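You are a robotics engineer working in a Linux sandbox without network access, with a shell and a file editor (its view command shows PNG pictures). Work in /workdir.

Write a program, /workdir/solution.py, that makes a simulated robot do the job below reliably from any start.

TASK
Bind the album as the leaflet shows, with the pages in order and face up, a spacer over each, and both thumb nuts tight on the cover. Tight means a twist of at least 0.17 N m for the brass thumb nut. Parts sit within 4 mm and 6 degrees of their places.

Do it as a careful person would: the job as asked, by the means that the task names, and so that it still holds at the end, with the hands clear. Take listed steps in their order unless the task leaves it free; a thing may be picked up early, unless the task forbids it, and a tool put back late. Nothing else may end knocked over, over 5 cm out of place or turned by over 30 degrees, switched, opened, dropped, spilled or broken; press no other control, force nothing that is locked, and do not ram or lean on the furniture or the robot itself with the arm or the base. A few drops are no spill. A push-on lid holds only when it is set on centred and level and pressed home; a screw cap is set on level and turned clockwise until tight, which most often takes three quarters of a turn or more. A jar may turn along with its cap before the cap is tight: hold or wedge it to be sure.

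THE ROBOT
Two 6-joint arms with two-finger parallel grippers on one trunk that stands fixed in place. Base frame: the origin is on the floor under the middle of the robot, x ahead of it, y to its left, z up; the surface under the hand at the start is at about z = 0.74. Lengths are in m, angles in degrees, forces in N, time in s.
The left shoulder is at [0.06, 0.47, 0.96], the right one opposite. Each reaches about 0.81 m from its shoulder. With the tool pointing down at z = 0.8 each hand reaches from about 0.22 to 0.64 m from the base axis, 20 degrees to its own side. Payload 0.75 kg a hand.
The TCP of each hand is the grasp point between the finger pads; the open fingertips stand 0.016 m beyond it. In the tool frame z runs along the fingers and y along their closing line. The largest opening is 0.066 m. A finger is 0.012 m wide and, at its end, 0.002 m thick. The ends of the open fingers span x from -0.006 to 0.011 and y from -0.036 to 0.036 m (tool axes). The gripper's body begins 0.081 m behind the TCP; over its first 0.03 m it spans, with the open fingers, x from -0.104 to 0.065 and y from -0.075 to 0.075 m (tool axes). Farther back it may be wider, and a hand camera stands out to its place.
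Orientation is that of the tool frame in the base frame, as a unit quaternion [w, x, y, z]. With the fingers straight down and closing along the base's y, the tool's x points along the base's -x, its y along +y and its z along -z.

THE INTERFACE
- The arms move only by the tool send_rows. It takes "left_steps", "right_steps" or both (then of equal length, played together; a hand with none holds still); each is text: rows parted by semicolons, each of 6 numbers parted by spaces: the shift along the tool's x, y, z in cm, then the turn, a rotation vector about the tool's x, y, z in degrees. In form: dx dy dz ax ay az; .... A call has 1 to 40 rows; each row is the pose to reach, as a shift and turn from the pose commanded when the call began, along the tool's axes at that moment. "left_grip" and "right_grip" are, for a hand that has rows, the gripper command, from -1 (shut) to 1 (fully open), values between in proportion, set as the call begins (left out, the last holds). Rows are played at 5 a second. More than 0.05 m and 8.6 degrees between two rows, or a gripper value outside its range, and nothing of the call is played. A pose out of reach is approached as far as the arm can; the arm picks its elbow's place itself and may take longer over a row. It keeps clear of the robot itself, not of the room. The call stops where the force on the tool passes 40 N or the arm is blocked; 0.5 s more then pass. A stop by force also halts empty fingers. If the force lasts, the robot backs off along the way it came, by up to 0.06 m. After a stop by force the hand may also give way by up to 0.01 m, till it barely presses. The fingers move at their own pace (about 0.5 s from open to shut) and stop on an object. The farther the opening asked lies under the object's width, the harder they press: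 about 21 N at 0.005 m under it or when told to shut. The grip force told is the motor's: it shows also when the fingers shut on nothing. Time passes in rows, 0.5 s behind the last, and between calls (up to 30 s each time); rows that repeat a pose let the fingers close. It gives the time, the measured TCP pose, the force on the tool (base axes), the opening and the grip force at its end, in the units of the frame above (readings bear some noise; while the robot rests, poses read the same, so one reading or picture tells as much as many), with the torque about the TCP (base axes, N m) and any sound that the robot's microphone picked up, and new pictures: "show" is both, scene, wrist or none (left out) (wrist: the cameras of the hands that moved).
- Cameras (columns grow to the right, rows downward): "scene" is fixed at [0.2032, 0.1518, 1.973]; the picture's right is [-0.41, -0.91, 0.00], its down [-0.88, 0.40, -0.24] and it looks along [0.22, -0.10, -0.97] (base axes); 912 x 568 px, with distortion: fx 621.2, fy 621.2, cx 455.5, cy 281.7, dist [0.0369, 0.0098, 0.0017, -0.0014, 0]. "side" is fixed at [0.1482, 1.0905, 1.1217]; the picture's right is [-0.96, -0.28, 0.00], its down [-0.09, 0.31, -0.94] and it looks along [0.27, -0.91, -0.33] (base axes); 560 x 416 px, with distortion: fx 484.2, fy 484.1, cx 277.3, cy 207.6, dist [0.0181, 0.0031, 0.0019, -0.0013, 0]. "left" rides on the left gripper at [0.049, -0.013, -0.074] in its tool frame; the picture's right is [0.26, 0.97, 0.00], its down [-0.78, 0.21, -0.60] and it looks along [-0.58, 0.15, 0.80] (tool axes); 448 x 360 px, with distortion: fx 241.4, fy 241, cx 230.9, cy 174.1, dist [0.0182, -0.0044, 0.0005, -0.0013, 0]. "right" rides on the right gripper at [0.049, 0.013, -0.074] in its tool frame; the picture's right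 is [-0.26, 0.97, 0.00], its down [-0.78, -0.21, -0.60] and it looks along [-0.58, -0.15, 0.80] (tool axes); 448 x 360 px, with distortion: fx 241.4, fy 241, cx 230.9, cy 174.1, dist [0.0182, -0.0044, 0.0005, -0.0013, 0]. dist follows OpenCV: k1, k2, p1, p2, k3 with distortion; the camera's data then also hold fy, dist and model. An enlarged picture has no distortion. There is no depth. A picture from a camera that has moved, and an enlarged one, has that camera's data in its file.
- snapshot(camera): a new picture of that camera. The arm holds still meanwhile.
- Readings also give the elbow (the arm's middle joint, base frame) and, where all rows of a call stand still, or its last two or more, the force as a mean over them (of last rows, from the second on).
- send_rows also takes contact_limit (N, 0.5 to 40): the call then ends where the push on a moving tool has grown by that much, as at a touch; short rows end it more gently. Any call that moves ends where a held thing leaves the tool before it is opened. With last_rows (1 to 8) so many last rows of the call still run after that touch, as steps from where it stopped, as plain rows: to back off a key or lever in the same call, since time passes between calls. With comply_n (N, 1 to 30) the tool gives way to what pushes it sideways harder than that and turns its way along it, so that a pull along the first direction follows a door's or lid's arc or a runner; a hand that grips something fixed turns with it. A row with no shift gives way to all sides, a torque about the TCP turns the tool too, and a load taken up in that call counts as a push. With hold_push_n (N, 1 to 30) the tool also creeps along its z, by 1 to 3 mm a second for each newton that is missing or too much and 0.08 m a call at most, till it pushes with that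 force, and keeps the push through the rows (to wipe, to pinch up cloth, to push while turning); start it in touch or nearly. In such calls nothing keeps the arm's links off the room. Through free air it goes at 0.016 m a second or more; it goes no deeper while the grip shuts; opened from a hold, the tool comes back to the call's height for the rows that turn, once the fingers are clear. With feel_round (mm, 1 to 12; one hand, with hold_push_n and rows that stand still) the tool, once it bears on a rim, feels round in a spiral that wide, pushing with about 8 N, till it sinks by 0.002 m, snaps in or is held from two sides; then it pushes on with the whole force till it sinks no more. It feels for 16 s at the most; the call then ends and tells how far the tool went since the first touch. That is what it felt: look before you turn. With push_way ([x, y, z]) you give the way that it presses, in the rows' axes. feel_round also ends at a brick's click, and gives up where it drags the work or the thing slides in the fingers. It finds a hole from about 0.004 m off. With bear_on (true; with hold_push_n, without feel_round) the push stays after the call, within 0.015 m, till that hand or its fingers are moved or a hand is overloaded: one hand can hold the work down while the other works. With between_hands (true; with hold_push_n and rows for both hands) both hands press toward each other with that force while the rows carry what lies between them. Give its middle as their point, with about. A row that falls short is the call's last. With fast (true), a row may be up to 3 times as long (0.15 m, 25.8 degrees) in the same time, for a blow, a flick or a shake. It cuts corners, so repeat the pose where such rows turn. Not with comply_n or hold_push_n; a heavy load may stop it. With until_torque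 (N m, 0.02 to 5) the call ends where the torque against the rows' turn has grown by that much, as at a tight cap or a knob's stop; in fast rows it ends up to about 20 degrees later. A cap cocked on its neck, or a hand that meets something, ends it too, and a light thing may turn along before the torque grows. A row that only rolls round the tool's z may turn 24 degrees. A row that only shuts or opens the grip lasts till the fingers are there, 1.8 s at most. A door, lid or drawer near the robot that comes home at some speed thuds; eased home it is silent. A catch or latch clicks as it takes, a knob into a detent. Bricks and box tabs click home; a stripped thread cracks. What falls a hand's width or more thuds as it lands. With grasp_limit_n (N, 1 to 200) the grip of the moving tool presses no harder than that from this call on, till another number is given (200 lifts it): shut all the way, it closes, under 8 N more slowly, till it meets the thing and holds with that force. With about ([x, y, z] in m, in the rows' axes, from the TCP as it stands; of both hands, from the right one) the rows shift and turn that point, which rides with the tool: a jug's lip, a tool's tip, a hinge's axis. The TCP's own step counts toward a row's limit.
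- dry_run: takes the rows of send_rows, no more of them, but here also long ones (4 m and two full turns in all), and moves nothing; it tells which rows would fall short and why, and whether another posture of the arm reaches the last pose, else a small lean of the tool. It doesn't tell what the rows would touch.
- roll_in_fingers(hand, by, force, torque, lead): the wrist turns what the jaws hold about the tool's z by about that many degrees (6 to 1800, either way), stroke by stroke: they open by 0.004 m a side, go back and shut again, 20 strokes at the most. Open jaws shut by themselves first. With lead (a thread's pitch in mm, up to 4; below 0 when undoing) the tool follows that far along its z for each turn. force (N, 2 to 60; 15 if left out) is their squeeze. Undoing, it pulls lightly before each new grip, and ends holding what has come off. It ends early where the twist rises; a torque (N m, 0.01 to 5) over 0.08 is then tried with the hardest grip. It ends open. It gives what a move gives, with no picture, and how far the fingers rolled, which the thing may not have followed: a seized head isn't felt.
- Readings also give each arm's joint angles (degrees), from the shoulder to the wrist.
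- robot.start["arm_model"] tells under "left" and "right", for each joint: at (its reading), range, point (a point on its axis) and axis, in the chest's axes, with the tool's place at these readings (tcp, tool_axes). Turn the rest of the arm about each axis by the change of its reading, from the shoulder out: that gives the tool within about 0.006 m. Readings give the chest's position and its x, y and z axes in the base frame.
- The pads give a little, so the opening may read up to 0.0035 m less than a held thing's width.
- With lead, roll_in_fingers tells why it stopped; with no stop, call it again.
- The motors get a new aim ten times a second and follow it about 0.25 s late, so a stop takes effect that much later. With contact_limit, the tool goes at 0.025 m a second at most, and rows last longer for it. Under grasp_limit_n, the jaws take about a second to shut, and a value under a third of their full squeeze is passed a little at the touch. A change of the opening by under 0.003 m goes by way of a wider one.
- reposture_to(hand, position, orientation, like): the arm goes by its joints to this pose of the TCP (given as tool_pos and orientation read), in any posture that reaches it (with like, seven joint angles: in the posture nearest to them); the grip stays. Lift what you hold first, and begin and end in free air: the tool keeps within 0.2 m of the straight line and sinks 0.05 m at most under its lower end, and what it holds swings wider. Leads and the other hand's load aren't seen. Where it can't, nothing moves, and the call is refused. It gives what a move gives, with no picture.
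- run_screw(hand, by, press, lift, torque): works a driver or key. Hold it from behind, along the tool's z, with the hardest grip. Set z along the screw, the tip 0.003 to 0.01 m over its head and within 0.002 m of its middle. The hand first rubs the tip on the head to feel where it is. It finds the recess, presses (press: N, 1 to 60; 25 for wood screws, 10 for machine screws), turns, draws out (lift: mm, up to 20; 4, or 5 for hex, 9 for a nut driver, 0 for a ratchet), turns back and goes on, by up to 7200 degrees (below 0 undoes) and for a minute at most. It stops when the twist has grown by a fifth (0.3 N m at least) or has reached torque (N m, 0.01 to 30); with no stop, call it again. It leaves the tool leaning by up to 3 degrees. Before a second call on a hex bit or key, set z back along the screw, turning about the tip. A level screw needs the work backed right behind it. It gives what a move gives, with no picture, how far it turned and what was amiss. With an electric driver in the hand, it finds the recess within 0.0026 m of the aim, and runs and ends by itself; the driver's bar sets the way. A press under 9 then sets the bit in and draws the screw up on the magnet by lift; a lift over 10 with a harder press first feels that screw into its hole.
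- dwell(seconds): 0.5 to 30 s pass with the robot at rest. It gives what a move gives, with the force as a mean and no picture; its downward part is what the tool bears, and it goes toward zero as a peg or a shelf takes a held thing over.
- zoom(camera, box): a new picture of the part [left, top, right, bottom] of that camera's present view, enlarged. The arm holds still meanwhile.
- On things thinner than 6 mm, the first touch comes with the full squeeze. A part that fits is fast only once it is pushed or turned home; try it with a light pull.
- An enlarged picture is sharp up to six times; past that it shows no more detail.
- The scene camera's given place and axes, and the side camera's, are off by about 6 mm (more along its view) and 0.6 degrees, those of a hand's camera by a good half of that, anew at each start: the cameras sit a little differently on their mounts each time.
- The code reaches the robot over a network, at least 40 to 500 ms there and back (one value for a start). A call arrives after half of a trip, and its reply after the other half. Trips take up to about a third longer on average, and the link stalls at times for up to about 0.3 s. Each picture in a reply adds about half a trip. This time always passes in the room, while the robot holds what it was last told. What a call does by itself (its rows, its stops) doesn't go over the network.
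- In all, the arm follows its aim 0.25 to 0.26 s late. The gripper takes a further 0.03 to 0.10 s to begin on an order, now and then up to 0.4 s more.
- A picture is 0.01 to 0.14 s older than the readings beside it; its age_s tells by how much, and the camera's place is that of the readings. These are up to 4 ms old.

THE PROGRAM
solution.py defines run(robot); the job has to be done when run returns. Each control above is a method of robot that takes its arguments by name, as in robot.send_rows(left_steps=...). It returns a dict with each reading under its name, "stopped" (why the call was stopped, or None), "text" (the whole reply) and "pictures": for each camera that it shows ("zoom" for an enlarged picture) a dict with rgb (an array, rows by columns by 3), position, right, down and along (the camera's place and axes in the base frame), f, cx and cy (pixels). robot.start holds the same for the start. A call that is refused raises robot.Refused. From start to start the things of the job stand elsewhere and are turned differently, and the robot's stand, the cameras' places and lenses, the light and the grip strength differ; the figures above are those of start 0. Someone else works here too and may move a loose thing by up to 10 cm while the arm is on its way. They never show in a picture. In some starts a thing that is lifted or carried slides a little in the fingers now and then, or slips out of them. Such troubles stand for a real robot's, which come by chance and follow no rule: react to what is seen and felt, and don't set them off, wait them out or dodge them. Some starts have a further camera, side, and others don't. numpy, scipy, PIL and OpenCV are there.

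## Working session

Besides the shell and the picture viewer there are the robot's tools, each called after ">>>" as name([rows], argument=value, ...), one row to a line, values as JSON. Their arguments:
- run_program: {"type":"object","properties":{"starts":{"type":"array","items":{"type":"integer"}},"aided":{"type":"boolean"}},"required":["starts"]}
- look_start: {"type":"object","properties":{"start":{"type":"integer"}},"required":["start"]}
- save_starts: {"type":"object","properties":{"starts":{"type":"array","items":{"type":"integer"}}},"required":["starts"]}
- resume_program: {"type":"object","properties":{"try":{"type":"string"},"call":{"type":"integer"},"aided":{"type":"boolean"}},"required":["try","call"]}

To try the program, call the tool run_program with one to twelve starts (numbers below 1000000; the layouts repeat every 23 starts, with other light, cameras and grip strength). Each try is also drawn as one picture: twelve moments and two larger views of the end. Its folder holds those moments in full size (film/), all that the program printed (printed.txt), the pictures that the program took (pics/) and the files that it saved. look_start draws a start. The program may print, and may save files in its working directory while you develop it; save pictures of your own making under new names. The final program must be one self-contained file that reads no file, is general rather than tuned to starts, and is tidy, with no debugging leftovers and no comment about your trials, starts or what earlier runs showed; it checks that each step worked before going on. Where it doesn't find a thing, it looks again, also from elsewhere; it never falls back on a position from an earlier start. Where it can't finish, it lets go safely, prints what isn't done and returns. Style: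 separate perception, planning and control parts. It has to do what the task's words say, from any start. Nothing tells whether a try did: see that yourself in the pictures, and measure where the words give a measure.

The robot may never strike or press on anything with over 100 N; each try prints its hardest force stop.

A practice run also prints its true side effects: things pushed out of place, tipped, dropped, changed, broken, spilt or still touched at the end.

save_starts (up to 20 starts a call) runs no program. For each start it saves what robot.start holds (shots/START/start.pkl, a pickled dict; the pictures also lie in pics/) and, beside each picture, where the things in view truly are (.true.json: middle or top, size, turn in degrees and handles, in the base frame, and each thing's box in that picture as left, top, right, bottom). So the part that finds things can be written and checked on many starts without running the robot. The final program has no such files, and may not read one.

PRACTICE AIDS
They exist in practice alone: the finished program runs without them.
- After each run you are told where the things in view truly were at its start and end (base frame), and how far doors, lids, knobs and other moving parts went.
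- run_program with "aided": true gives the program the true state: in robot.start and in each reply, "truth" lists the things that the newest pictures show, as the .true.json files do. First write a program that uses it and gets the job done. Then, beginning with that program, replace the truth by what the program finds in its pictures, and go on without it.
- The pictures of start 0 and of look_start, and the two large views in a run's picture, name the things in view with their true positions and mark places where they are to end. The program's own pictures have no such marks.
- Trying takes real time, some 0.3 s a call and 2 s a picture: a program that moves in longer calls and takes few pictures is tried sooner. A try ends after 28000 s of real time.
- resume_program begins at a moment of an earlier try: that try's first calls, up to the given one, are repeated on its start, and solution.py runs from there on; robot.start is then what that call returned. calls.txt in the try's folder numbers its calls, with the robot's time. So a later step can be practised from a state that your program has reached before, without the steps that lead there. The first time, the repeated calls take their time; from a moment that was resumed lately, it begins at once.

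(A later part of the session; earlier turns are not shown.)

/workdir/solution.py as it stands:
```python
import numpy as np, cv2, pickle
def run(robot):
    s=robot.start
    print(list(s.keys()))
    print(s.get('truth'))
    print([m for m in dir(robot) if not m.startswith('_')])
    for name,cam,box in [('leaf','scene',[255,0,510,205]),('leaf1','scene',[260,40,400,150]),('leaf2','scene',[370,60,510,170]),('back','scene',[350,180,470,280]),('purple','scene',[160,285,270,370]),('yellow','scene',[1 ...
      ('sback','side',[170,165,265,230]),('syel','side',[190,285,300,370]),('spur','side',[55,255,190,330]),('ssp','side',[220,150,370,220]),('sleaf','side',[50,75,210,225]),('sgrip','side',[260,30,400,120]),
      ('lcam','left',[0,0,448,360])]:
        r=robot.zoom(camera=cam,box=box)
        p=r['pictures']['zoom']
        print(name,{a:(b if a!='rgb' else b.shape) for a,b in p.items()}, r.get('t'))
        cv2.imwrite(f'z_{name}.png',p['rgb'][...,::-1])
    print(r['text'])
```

>>> run_program(starts=[0], aided=true)

```text
start 0: the program ran to its end; ended at 4 s after 15 calls; force stops 0; side effects: none; picture: runs/003_start0/film.png
truly, at the start (base frame, m): album back middle [0.606, 0.064, 0.777], turned -14.0 degrees; orange album page middle [0.383, 0.334, 0.745], turned -85.0 degrees; album spacer middle [0.483, -0.057, 0.744], turned -172.0 degrees; green album page middle [0.362, -0.054, 0.745], turned 100.0 degrees; album spacer middle [0.647, -0.265, 0.744], turned 130.0 degrees; purple album page middle [0.585, 0.5, 0.745], turned 74.0 degrees; album spacer middle [0.614, -0.433, 0.744], turned 30.0 degrees; yellow album page middle [0.368, 0.534, 0.745], turned -68.0 degrees; album spacer middle [0.512, -0.235, 0.744], turned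 72.0 degrees; pink album page middle [0.609, 0.259, 0.745], turned -48.0 degrees; album spacer middle [0.475, -0.414, 0.744], turned -43.0 degrees; album cover middle [0.35, -0.297, 0.747], turned -90.0 degrees; brass thumb nut middle [0.446, 0.068, 0.746], turned -165.0 degrees; brass thumb nut middle [0.535, -0.153, 0.746], turned -19.0 degrees
truly, at the end (base frame, m): album back middle [0.606, 0.064, 0.777], turned -14.0 degrees; orange album page middle [0.383, 0.334, 0.745], turned -85.0 degrees; album spacer middle [0.483, -0.057, 0.744], turned -172.0 degrees; green album page middle [0.362, -0.054, 0.745], turned 100.0 degrees; album spacer middle [0.647, -0.265, 0.744], turned 130.0 degrees; purple album page middle [0.585, 0.5, 0.745], turned 74.0 degrees; album spacer middle [0.614, -0.433, 0.744], turned 30.0 degrees; yellow album page middle [0.368, 0.534, 0.745], turned -68.0 degrees; album spacer middle [0.512, -0.235, 0.744], turned 72.0 degrees; pink album page middle [0.609, 0.259, 0.745], turned -48.0 degrees; album spacer middle [0.475, -0.414, 0.744], turned -43.0 degrees; album cover middle [0.35, -0.297, 0.747], turned -90.0 degrees; brass thumb nut middle [0.446, 0.068, 0.746], turned -165.0 degrees; brass thumb nut middle [0.535, -0.153, 0.746], turned -19.0 degrees
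: -559.1, 'age_s': 0.086, 'rgb': (572, 912, 3)} None
green {'position': array([0.2032, 0.1518, 1.973 ]), 'right': array([-0.4127, -0.9109,  0.    ]), 'down': array([-0.8839,  0.4005, -0.2415]), 'along': array([ 0.22  , -0.0997, -0.9704]), 'f': 2841.7, 'cx': 195.3, 'cy': 213.6, 'age_s': 0.043, 'rgb': (572, 912, 3)} None
sp {'position': array([0.2032, 0.1518, 1.973 ]), 'right': array([-0.4127, -0.9109,  0.    ]), 'down': array([-0.8839,  0.4005, -0.2415]), 'along': array([ 0.22  , -0.0997, -0.9704]), 'f': 3232.8, 'cx': -35.3, 'cy': 788.7, 'age_s': 0.066, 'rgb': (572, 912, 3)} None
sback {'position': array([0.1482, 1.0905, 1.1217]), 'right': array([-0.9587, -0.2845,  0.    ]), 'down': array([-0.0932,  0.314 , -0.9448]), 'along': array([ 0.2688, -0.9058, -0.3276]), 'f': 2860.6, 'cx': 632.6, 'cy': 266.6, 'age_s': 0.088, 'rgb': (414, 560, 3)} None
syel {'position': array([0.1482, 1.0905, 1.1217]), 'right': array([-0.9587, -0.2845,  0.    ]), 'down': array([-0.0932,  0.314 , -0.9448]), 'along': array([ 0.2688, -0.9058, -0.3276]), 'f': 2366.0, 'cx': 437.2, 'cy': -377.1, 'age_s': 0.061, 'rgb': (414, 560, 3)} None
spur {'position': array([0.1482, 1.0905, 1.1217]), 'right': array([-0.9587, -0.2845,  0.    ]), 'down': array([-0.0932,  0.314 , -0.9448]), 'along': array([ 0.2688, -0.9058, -0.3276]), 'f': 2025.1, 'cx': 923.7, 'cy': -146.3, 'age_s': 0.064, 'rgb': (414, 560, 3)} None
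ssp {'position': array([0.1482, 1.0905, 1.1217]), 'right': array([-0.9587, -0.2845,  0.    ]), 'down': array([-0.0932,  0.314 , -0.9448]), 'along': array([ 0.2688, -0.9058, -0.3276]), 'f': 1807.8, 'cx': 213.8, 'cy': 291.3, 'age_s': 0.047, 'rgb': (414, 560, 3)} None
sleaf {'position': array([0.1482, 1.0905, 1.1217]), 'right': array([-0.9587, -0.2845,  0.    ]), 'down': array([-0.0932,  0.314 , -0.9448]), 'along': array([ 0.2688, -0.9058, -0.3276]), 'f': 1336.0, 'cx': 684.3, 'cy': 365.6, 'age_s': 0.051, 'rgb': (414, 560, 3)} None
sgrip {'position': array([0.1482, 1.0905, 1.1217]), 'right': array([-0.9587, -0.2845,  0.    ]), 'down': array([-0.0932,  0.314 , -0.9448]), 'along': array([ 0.2688, -0.9058, -0.3276]), 'f': 1936.6, 'cx': 69.1, 'cy': 737.1, 'age_s': 0.064, 'rgb': (414, 560, 3)} None
lcam {'position': array([0.3272, 0.1724, 1.0756]), 'right': array([-0.2554,  0.9666,  0.0213]), 'down': array([0.7869, 0.195 , 0.5854]), 'along': array([ 0.5618,  0.1664, -0.8104]), 'f': 242.1, 'cx': 229.9, 'cy': 173.5, 'age_s': 0.042, 'rgb': (358, 448, 3)} None
1.00 times; it has an f, cx and cy of its own
```

```bash
cd /workdir; ls -R runs/003_start0 | head -70; head -c 1500 runs/003_start0/printed.txt; grep -n "^\[" runs/003_start0/printed.txt | cut -c1-500; cat runs/003_start0/calls.txt
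```

```text
runs/003_start0:
calls.txt
film
film.png
pics
printed.txt
solution.py
z_back.png
z_green.png
z_lcam.png
z_leaf.png
z_leaf1.png
z_leaf2.png
z_purple.png
z_sback.png
z_sgrip.png
z_sleaf.png
z_sp.png
z_spur.png
z_ssp.png
z_syel.png
z_yellow.png

runs/003_start0/film:
00_0s.png
01_0s.png
02_0s.png
03_0s.png
04_0s.png
05_0s.png
06_4s.png
07_4s.png
08_4s.png
09_4s.png
10_4s.png
11_4s.png

runs/003_start0/pics:
000_left.json
000_left.png
000_right.json
000_right.png
000_scene.json
000_scene.png
000_side.json
000_side.png
001_zoom.json
001_zoom.png
002_zoom.json
002_zoom.png
003_zoom.json
003_zoom.png
004_zoom.json
004_zoom.png
005_zoom.json
005_zoom.png
006_zoom.json
006_zoom.png
007_zoom.json
007_zoom.png
008_zoom.json
008_zoom.png
009_zoom.json
009_zoom.png
010_zoom.json
010_zoom.png
011_zoom.json
011_zoom.png
012_zoom.json
012_zoom.png
['stopped', 'text', 't', 'left_tool_pos', 'left_orientation', 'left_force', 'left_moment', 'left_opening', 'left_finger_force', 'left_joint angles', 'left_elbow', 'right_tool_pos', 'right_orientation', 'right_force', 'right_moment', 'right_opening', 'right_finger_force', 'right_joint angles', 'right_elbow', 'chest position', 'chest axes', 'truth', 'pictures', 'arm_model']
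[{'name': 'album back', 'centre': [0.606, 0.064, 0.777], 'size': [0.156, 0.112, 0.073], 'yaw': -14.0, 'tilt': 0, 'foot_top_z': [0.74, 0.813]}, {'name': 'orange album page', 'centre': [0.383, 0.334, 0.745], 'size': [0.165, 0.108, 0.011], 'yaw': -85.0, 'tilt': 0, 'foot_top_z': [0.74, 0.751]}, {'name': 'album spacer', 'centre': [0.483, -0.057, 0.744], 'size': [0.022, 0.108, 0.009], 'yaw': -172.0, 'tilt': 0, 'foot_top_z': [0.74, 0.749]}, {'name': 'green album page', 'centre': [0.362, -0.054, 0.745], 'size': [0.165, 0.108, 0.011], 'yaw': 100.0, 'tilt': 0, 'foot_top_z': [0.74, 0.751]}, {'name': 'album spacer', 'centre': [0.647, -0.265, 0.744], 'size': [0.022, 0.108, 0.009], 'yaw': 130.0, 'tilt': 0, 'foot_top_z': [0.74, 0.749]}, {'name': 'purple album page', 'centre': [0.585, 0.5, 0.745], 'size': [0.165, 0.108, 0.011], 'yaw': 74.0, 'tilt': 0, 'foot_top_z': [0.74, 0.751]}, {'name': 'album spacer', 'centre': [0.614, -0.433, 0.744], 'size': [0.022, 0.108, 0.009], 'yaw': 30.0, 'tilt': 0, 'foot_top_z': [0.74, 0.749]}, {'name': 'yellow album page', 'centre': [0.368, 0.534, 0.745], 'size': [0.165, 0.108, 0.011], 'yaw': -61:['stopped', 'text', 't', 'left_tool_pos', 'left_orientation', 'left_force', 'left_moment', 'left_opening', 'left_finger_force', 'left_joint angles', 'left_elbow', 'right_tool_pos', 'right_orientation', 'right_force', 'right_moment', 'right_opening', 'right_finger_force', 'right_joint angles', 'right_elbow', 'chest position', 'chest axes', 'truth', 'pictures', 'arm_model']
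2:[{'name': 'album back', 'centre': [0.606, 0.064, 0.777], 'size': [0.156, 0.112, 0.073], 'yaw': -14.0, 'tilt': 0, 'foot_top_z': [0.74, 0.813]}, {'name': 'orange album page', 'centre': [0.383, 0.334, 0.745], 'size': [0.165, 0.108, 0.011], 'yaw': -85.0, 'tilt': 0, 'foot_top_z': [0.74, 0.751]}, {'name': 'album spacer', 'centre': [0.483, -0.057, 0.744], 'size': [0.022, 0.108, 0.009], 'yaw': -172.0, 'tilt': 0, 'foot_top_z': [0.74, 0.749]}, {'name': 'green album page', 'centre': [0.362, -0.054, 0.745
3:['Refused', 'start']
1 0.1 s zoom
2 0.4 s zoom
3 0.7 s zoom
4 0.9 s zoom
5 1.2 s zoom
6 1.5 s zoom
7 1.8 s zoom
8 2.1 s zoom
9 2.4 s zoom
10 2.6 s zoom
11 2.9 s zoom
12 3.3 s zoom
13 3.6 s zoom
14 3.9 s zoom
15 4.1 s zoom
```

View /workdir/runs/003_start0/film.png

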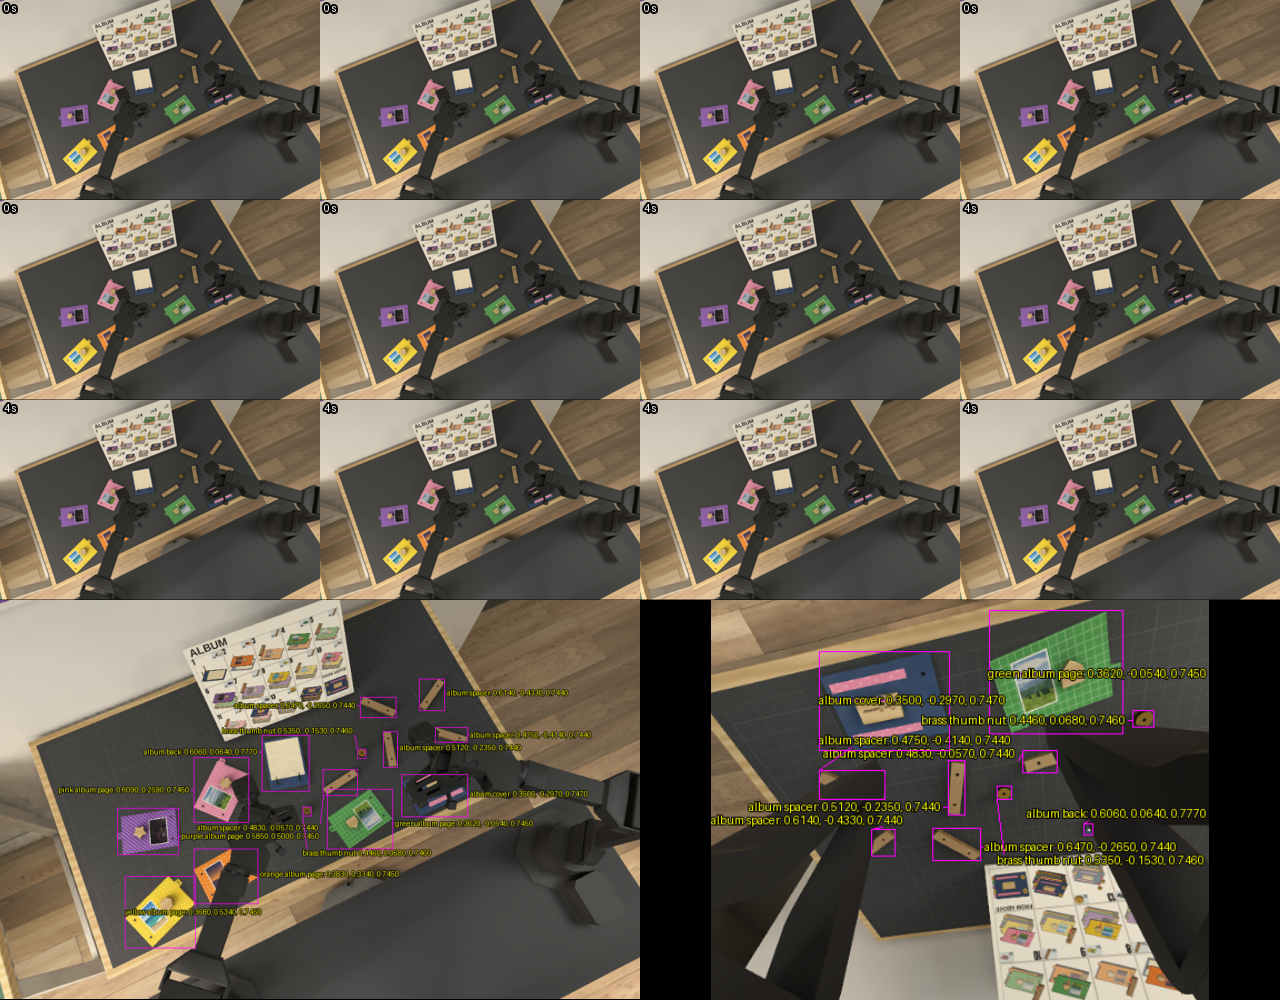

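View /workdir/runs/003_start0/z_leaf.png

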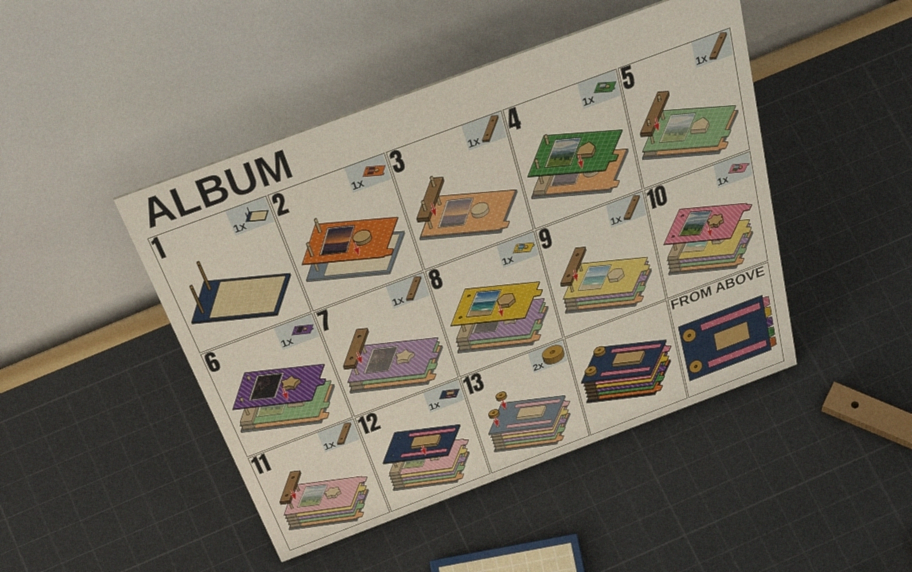

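View /workdir/runs/003_start0/z_leaf2.png

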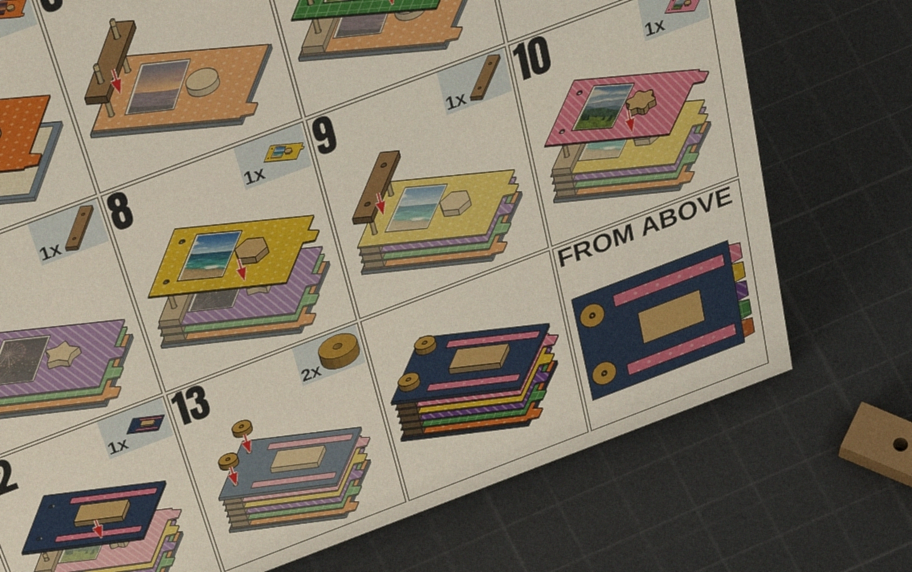

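View /workdir/runs/003_start0/z_back.png

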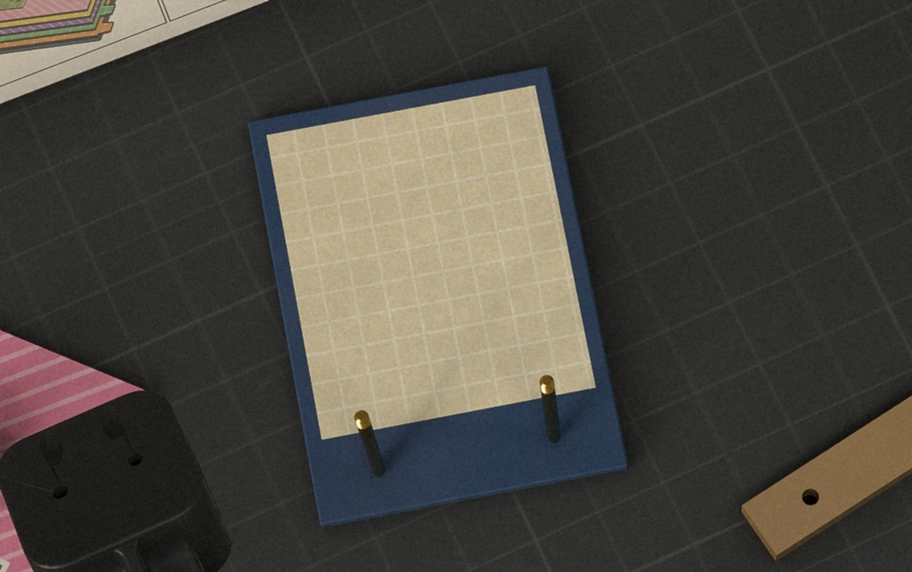

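View /workdir/runs/003_start0/z_green.png

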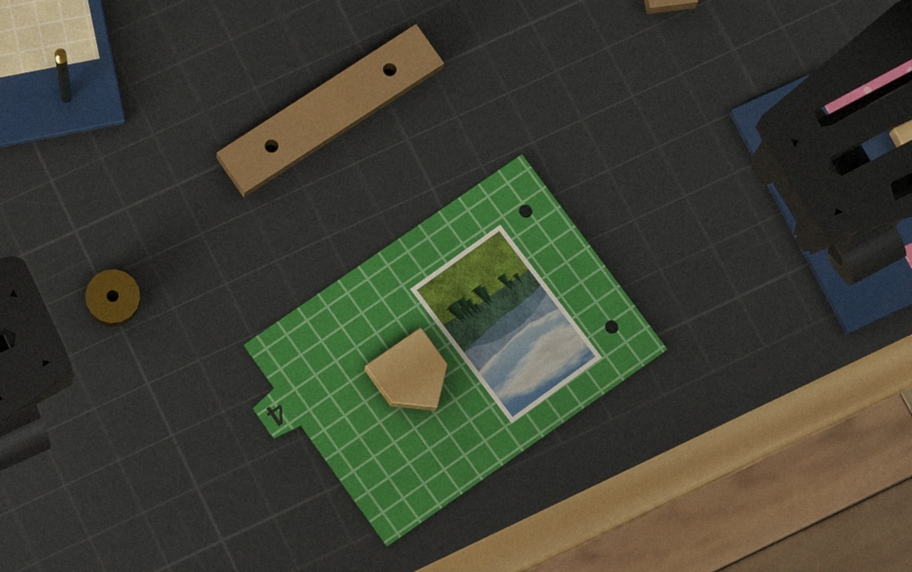

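```bash
cd /workdir/runs/003_start0; python3 -c "
import cv2,numpy as np
a=[cv2.imread(f'z_{n}.png') for n in ['sback','syel','spur','sgrip']]
cv2.imwrite('/tmp/a.png',np.vstack([np.hstack(a[:2]),np.hstack(a[2:])]))"
```

```text
(no output)
```

View /tmp/a.png

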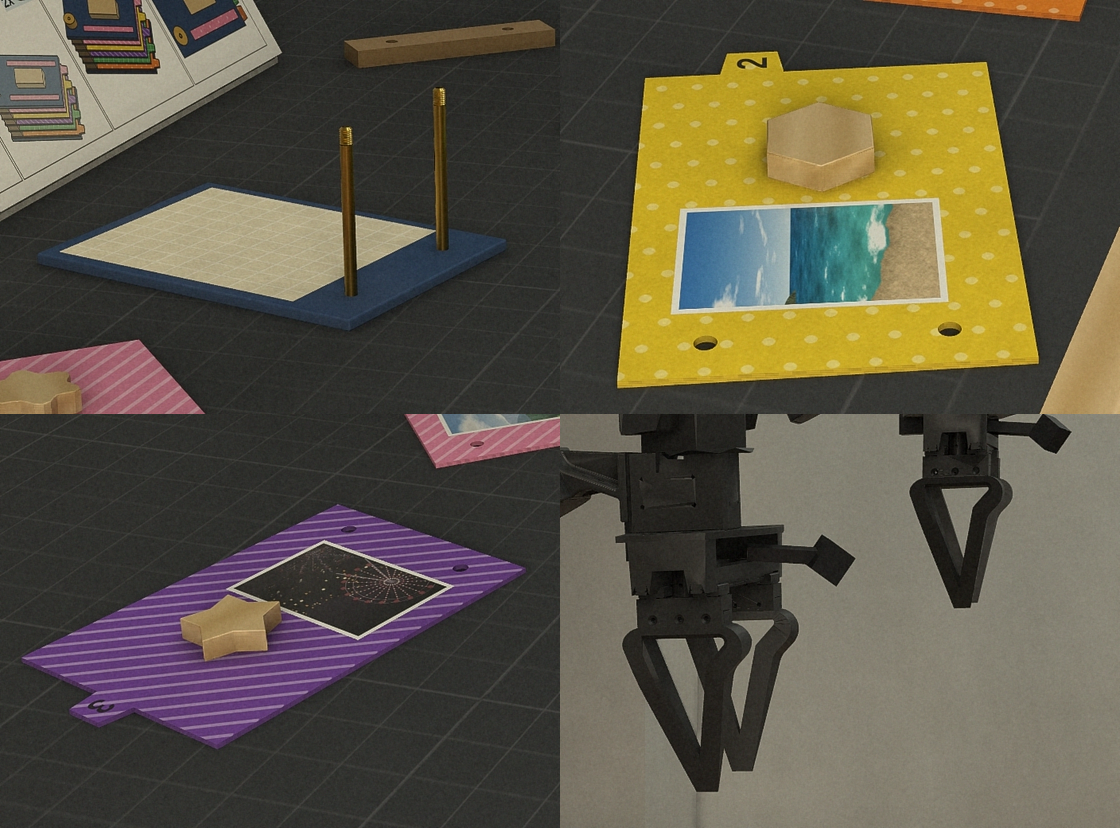

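```bash
cd /workdir; python3 -c "
import cv2,numpy as np
for k in range(2):
  a=[cv2.resize(cv2.imread(f'shots/{min(i,22)}/pics/000_scene.png'),None,fx=.62,fy=.62,interpolation=cv2.INTER_AREA) for i in range(k*12,k*12+12)]
  cv2.imwrite(f'/tmp/a{k}.png',np.vstack([np.hstack(a[j*3:j*3+3]) for j in range(4)]))"
```

```text
(no output)
```

View /tmp/a0.png

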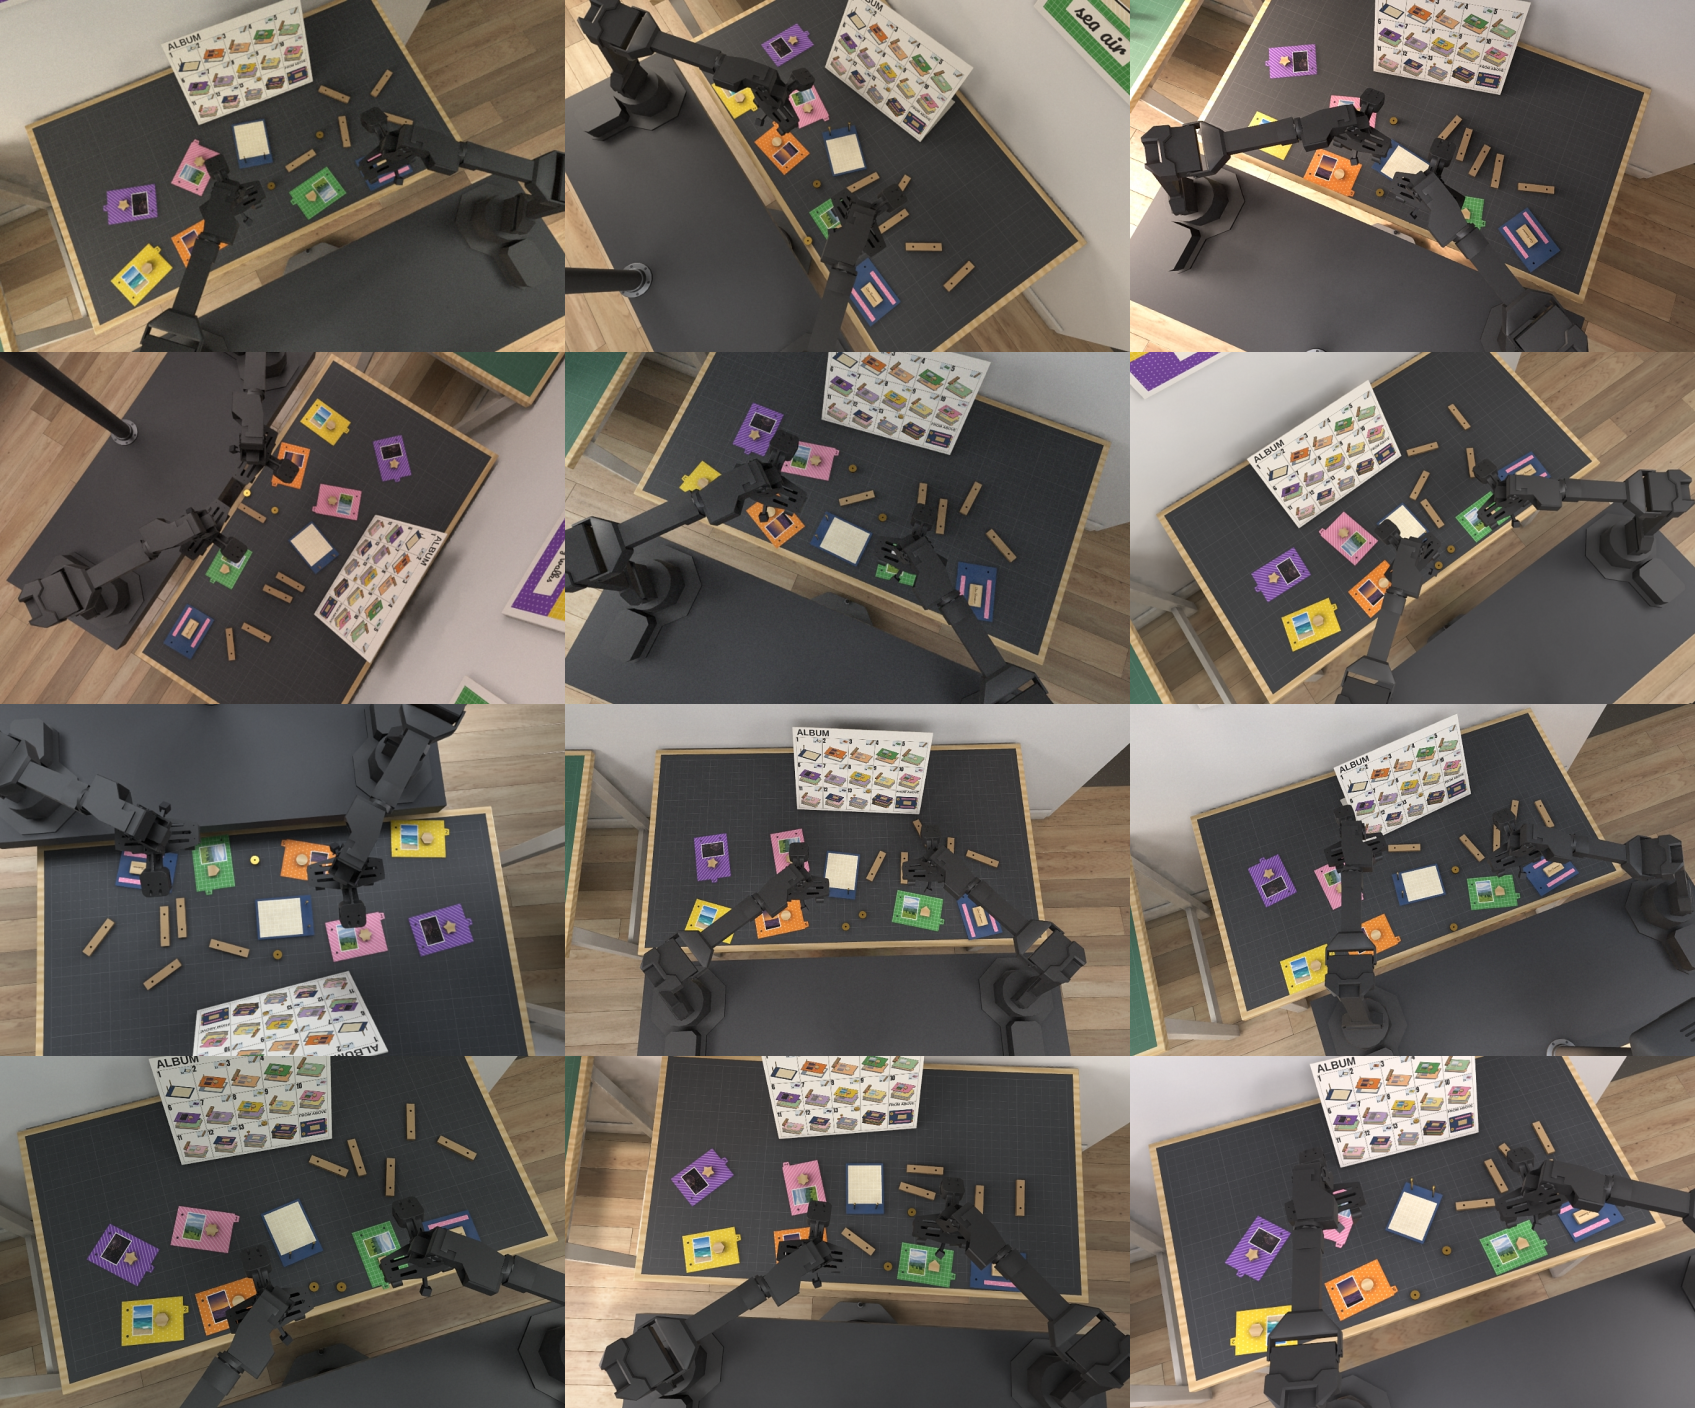

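View /tmp/a1.png

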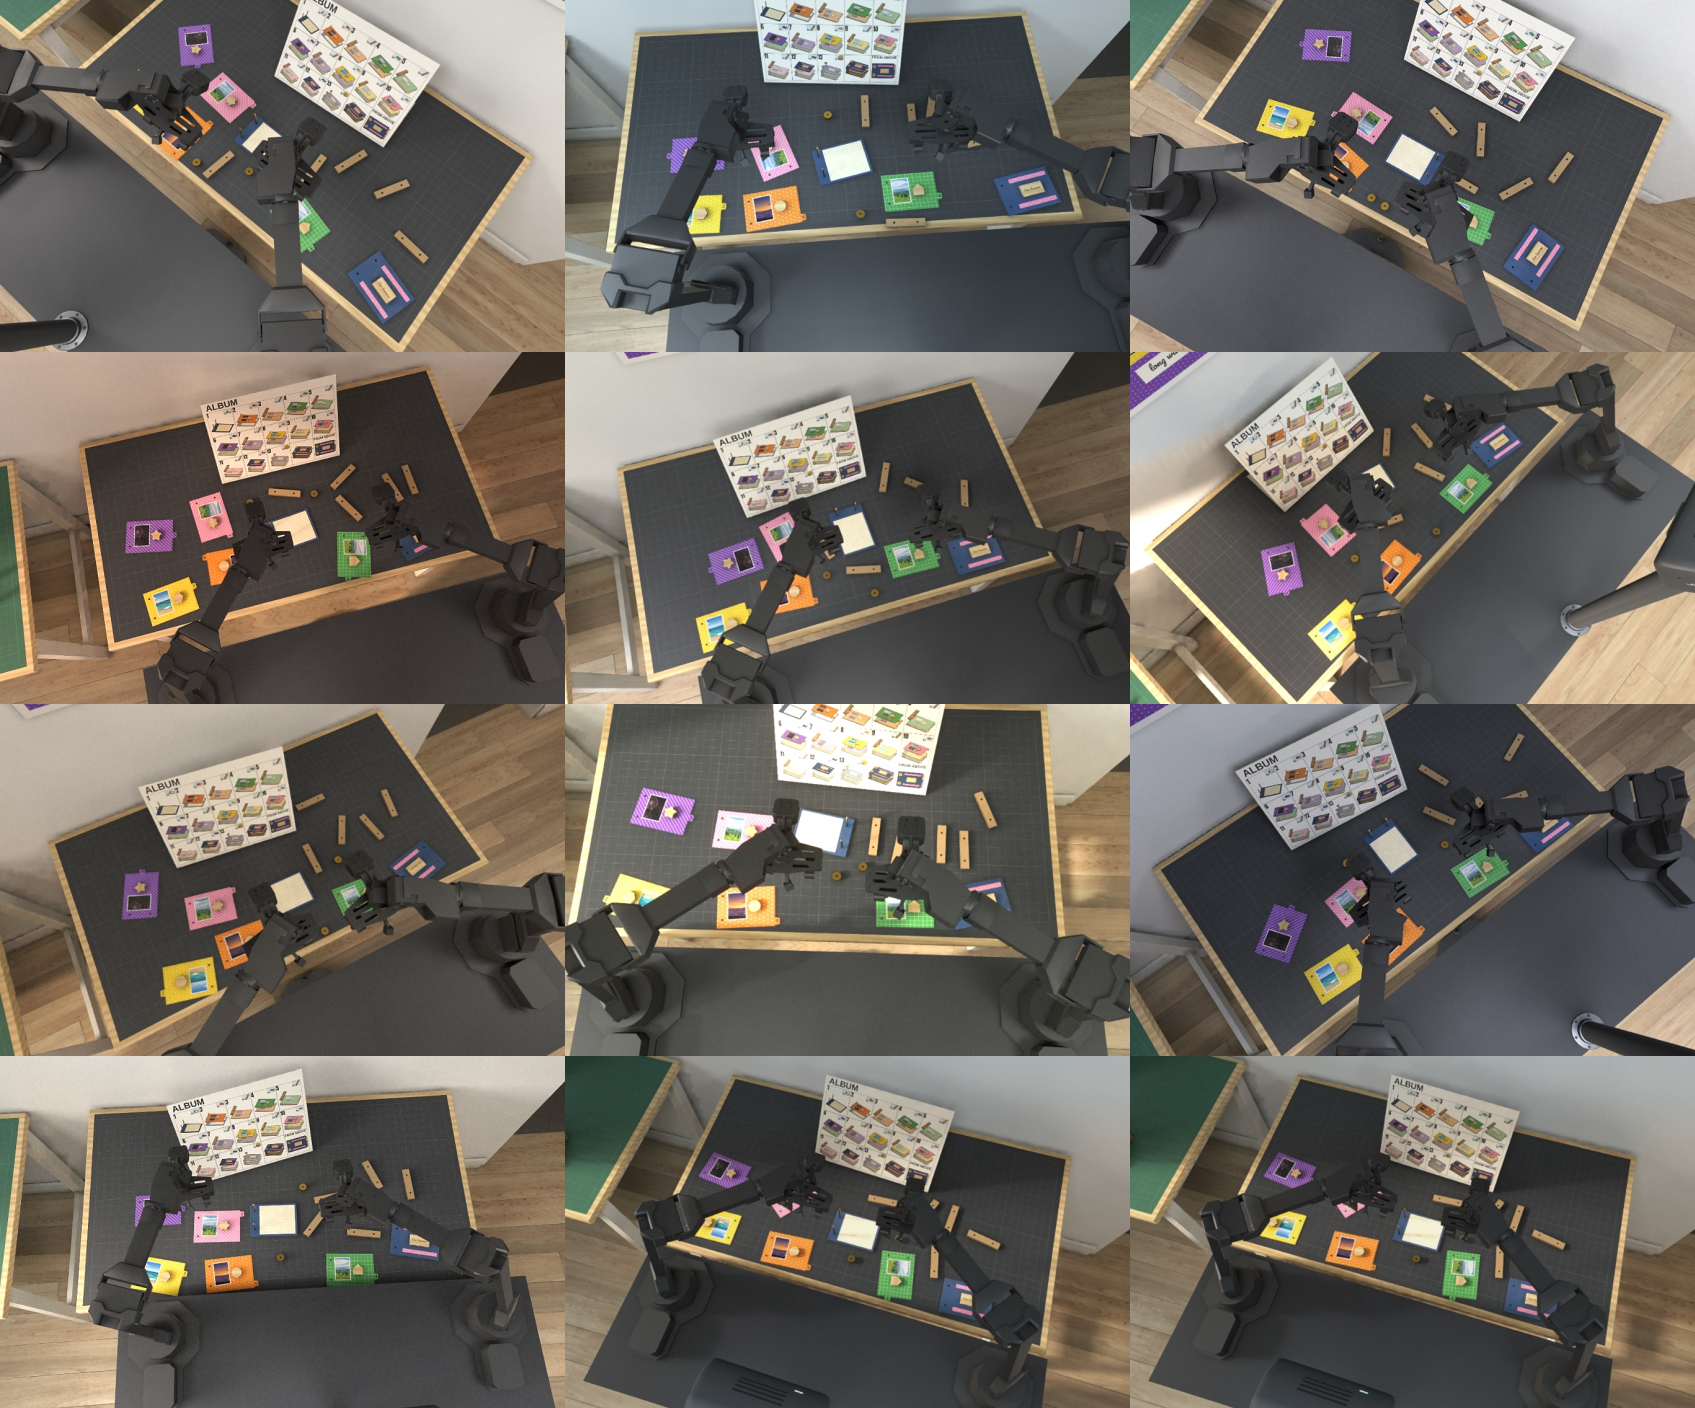

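```bash
mkdir -p /workdir/dev; cd /workdir; cat > dev/explib.py <<'E'
import numpy as np, cv2, pickle
from scipy.spatial.transform import Rotation as Rot
def q2R(q): return Rot.from_quat([q[1],q[2],q[3],q[0]]).as_matrix()
def R2q(R):
    x,y,z,w=Rot.from_matrix(R).as_quat(); return [float(w),float(x),float(y),float(z)]
DOWN=np.diag([-1.,1,-1])
def Rz(d): return Rot.from_euler('z',d,degrees=True).as_matrix()
def Ry(d): return Rot.from_euler('y',d,degrees=True).as_matrix()
def Rx(d): return Rot.from_euler('x',d,degrees=True).as_matrix()
LOG=[]
class H:
    def __init__(s,robot,side):
        s.r=robot;s.side=side;s.last=robot.start
        s.p=np.array(robot.start[side+'_tool_pos']);s.R=DOWN.copy()
    def pos(s): return np.array(s.last[s.side+'_tool_pos'])
    def rot(s): return q2R(s.last[s.side+'_orientation'])
    def rec(s,tag,r):
        s.last=r; LOG.append((tag,s.side,s.p.copy(),s.R.copy(),r)); return r
    def rows(s,p,R,step=0.04,ang=8,hold=0):
        d=s.R.T@(np.array(p)-s.p); w=Rot.from_matrix(s.R.T@R).as_rotvec(degrees=True)
        n=int(max(1,np.ceil(np.linalg.norm(d)/step),np.ceil(np.linalg.norm(w)/ang)))
        return ';'.join(' '.join(f'{v:.4f}' for v in np.r_[d*100*min(1,k/n),w*min(1,k/n)]) for k in range(1,n+1+hold))
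    def go(s,p,R=None,tag='go',step=0.04,hold=0,grip=None,**kw):
        R=s.R if R is None else R
        a={s.side+'_steps':s.rows(p,R,step,hold=hold)}
        if grip is not None:a[s.side+'_grip']=grip
        r=s.r.send_rows(**a,**kw); s.p=np.array(p,float);s.R=R
        return s.rec(tag,r)
    def repo(s,p,R):
        r=s.r.reposture_to(hand=s.side,position=[float(v) for v in p],orientation=R2q(R)); s.p=np.array(p,float);s.R=R
        return s.rec('repo',r)
    def err(s):
        return f"dp {np.round((s.pos()-s.p)*1000,1)} dr {np.round(Rot.from_matrix(s.rot()@s.R.T).as_rotvec(degrees=True),1)} q {s.last[s.side+'_joint angles']} F {s.last[s.side+'_force']} M {s.last[s.side+'_moment']} t {s.last['t']}"
    def zoom(s,box,tag='zoom',cam=None):
        r=s.r.zoom(camera=cam or s.side,box=box); LOG.append((tag,s.side,s.p.copy(),s.R.copy(),r)); return r['pictures']['zoom']
def save(): pickle.dump(LOG,open('log.pkl','wb'))
E
cat > dev/e1.py <<'E'
def run(robot):
    L=H(robot,'left');R=H(robot,'right')
    print(robot.dry_run(left_steps='0 0 5 0 0 0; -50 0 20 0 0 0')['text'])
    r=L.go(L.p,hold=2);print(r['text']);print(L.err())
    r=L.repo([0.36,0.05,0.90],DOWN);print(r['text']);print(L.err())
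    r=R.repo([0.30,-0.35,0.90],DOWN);print(R.err())
    print(robot.dwell(seconds=2)['text'])
    L.go([0.36,0.05,0.85],show='wrist');print(L.err())
    for ax in range(3):
        for sgn in (1,-1):
            for k in range(8):
                p=L.p.copy();p[ax]+=sgn*0.001;L.go(p);print(ax,sgn,np.round(L.pos()*1000,1),L.err())
    for sgn in (1,-1):
        for k in range(6):
            L.go(L.p,Rz(0.4*sgn)@L.R);print('yaw',sgn,L.err())
    for k in range(3):
        L.go([0.36,0.05,0.87]);print('up',L.err())
        L.go([0.36,0.05,0.85]);print('dn',L.err())
    L.go([0.45,0.12,0.84],show='wrist');print(L.err())
    L.go(L.p,grip=0,hold=3,show='wrist');print(L.err())
    L.go(L.p,grip=-1,hold=3,show='both');print(L.last['text'])
    R.go([0.33,-0.28,0.82],show='wrist')
    R.go(R.p,grip=-0.3,hold=3,show='wrist')
    save()
E
cat dev/explib.py dev/e1.py > solution.py
```

```text
(no output)
```

>>> run_program(starts=[0], aided=true)

```text
start 0: the program ran to its end; ended at 76 s after 77 calls; force stops 0; side effects: none; picture: runs/004_start0/film.png
truly, at the start (base frame, m): album back middle [0.606, 0.064, 0.777], turned -14.0 degrees; orange album page middle [0.383, 0.334, 0.745], turned -85.0 degrees; album spacer middle [0.483, -0.057, 0.744], turned -172.0 degrees; green album page middle [0.362, -0.054, 0.745], turned 100.0 degrees; album spacer middle [0.647, -0.265, 0.744], turned 130.0 degrees; purple album page middle [0.585, 0.5, 0.745], turned 74.0 degrees; album spacer middle [0.614, -0.433, 0.744], turned 30.0 degrees; yellow album page middle [0.368, 0.534, 0.745], turned -68.0 degrees; album spacer middle [0.512, -0.235, 0.744], turned 72.0 degrees; pink album page middle [0.609, 0.259, 0.745], turned -48.0 degrees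; album spacer middle [0.475, -0.414, 0.744], turned -43.0 degrees; album cover middle [0.35, -0.297, 0.747], turned -90.0 degrees; brass thumb nut middle [0.446, 0.068, 0.746], turned -165.0 degrees; brass thumb nut middle [0.535, -0.153, 0.746], turned -19.0 degrees
truly, at the end (base frame, m): album back middle [0.606, 0.064, 0.777], turned -14.0 degrees; orange album page middle [0.383, 0.334, 0.745], turned -85.0 degrees; album spacer middle [0.483, -0.057, 0.744], turned -172.0 degrees; green album page middle [0.362, -0.054, 0.745], turned 100.0 degrees; album spacer middle [0.647, -0.265, 0.744], turned 130.0 degrees; purple album page middle [0.585, 0.5, 0.745], turned 74.0 degrees; album spacer middle [0.614, -0.433, 0.744], turned 30.0 degrees; yellow album page middle [0.368, 0.534, 0.745], turned -68.0 degrees; album spacer middle [0.512, -0.235, 0.744], turned 72.0 degrees; pink album page middle [0.609, 0.259, 0.745], turned -48.0 degrees; album spacer middle [0.475, -0.414, 0.744], turned -43.0 degrees; album cover middle [0.35, -0.297, 0.747], turned -90.0 degrees; brass thumb nut middle [0.446, 0.068, 0.746], turned -165.0 degrees; brass thumb nut middle [0.535, -0.153, 0.746], turned -19.0 degrees; album leaflet middle [0.828, -0.015, 0.873], turned -93.0 degrees
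.0, 0.0, 69.1, 56.4] F [1.1, -1.3, 1.1] M [-0.02, 0.01, 0.07] t 58.3
yaw -1 dp [-0.6  4.3 -9.7] dr [1.  0.6 0.5] q [54.3, 39.9, 0.0, 72.0, -0.1, 69.3, 56.0] F [-0.3, 2.0, 0.6] M [-0.06, -0.01, 0.07] t 59.2
yaw -1 dp [-1.1  4.9 -9.8] dr [1.1 0.7 0.3] q [54.3, 39.9, 0.0, 72.0, -0.1, 69.5, 55.5] F [-3.6, 3.6, -0.5] M [-0.09, -0.05, 0.08] t 60.0
yaw -1 dp [-1.2  4.8 -9.8] dr [1.1 0.7 0.7] q [54.3, 39.9, 0.0, 72.0, -0.1, 69.5, 55.5] F [-2.6, 5.4, 1.0] M [-0.08, 0.02, 0.08] t 61.0
yaw -1 dp [-1.8  4.4 -9.7] dr [1.1 0.9 0.5] q [54.3, 39.9, 0.0, 72.0, 0.2, 69.5, 54.7] F [0.0, -0.3, 1.2] M [0.1, 0.04, 0.05] t 61.9
up dp [ -4.6   7.6 -24.3] dr [2.5 1.9 0.5] q [54.3, 39.8, 0.0, 71.1, 0.2, 72.2, 54.6] F [-0.2, 0.7, -4.2] M [-0.05, -0.07, 0.02] t 62.8
dn dp [-0.6  2.6 -6.7] dr [0.7 0.6 0.3] q [54.3, 39.8, 0.0, 71.6, 0.2, 69.5, 54.5] F [2.8, -3.6, 1.9] M [0.06, 0.03, 0.1] t 63.8
up dp [ -4.2   7.5 -23.9] dr [2.3 1.8 0.2] q [54.3, 39.8, 0.0, 71.1, 0.2, 72.1, 54.5] F [-0.9, 0.7, -4.3] M [-0.03, -0.04, 0.07] t 64.6
dn dp [ 0.1  1.2 -5.1] dr [0.5 0.5 0.3] q [54.3, 39.8, 0.0, 71.3, 0.2, 69.6, 54.5] F [0.9, -1.9, 2.2] M [0.02, 0.05, 0.04] t 65.5
up dp [ -4.3   6.9 -23.6] dr [2.3 1.8 0.2] q [54.3, 39.8, 0.0, 71.0, 0.2, 72.1, 54.5] F [-0.1, 0.9, -2.7] M [-0.07, -0.05, 0.07] t 66.4
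dn dp [ 0.1  1.3 -5. ] dr [0.5 0.5 0.2] q [54.3, 39.8, 0.0, 71.3, 0.2, 69.6, 54.4] F [1.9, -1.6, 2.0] M [0.05, 0.05, 0.08] t 67.3
dp [-4.7  4.2 -9.5] dr [0.9 1.1 0.3] q [41.8, 42.0, 0.0, 70.1, 0.2, 69.4, 42.0] F [-8.1, 7.4, 1.0] M [-0.09, -0.03, 0.1] t 68.6
dp [-4.4  3.9 -9.4] dr [0.8 1.1 0.2] q [41.8, 42.1, 0.0, 70.0, 0.2, 69.4, 41.9] F [-5.7, 6.1, 0.5] M [0.0, -0.01, 0.04] t 70.4
t: 72.2
left_tool_pos: [0.4461, 0.1235, 0.8306]
left_orientation: [-0.01, -0.002, 1.0, 0.007]
left_force: [-3.1, 2.1, -0.1]
left_mean force: [-4.12, 3.21, 0.95]
left_moment: [0.05, 0.07, 0.01]
left_opening: 0.0
left_finger_force: 16.6
left_joint angles: [41.8, 42.1, 0.0, 69.9, 0.2, 69.3, 41.9]
left_elbow: [0.243, 0.306, 1.143]
right_tool_pos: [0.2968, -0.3512, 0.8957]
right_orientation: [-0.008, -0.002, 1.0, -0.003]
right_force: [0.6, -0.1, -1.0]
right_mean force: [0.62, 0.4, -0.38]
right_moment: [-0.02, -0.02, -0.04]
right_opening: 0.066
right_finger_force: 0.0
right_joint angles: [26.6, -7.3, 0.0, 131.7, 0.0, 56.6, 26.4]
right_elbow: [0.0792, -0.4609, 1.2652]
left joints allow a turn about the tool's z of: [210.0, -130.0]
chest position: [0.0001, -0.0, 0.96]
chest axes: [[1.0, 0.0, 0.0], [0.0, 1.0, 0.0], [0.0, 0.0, 1.0]]
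```

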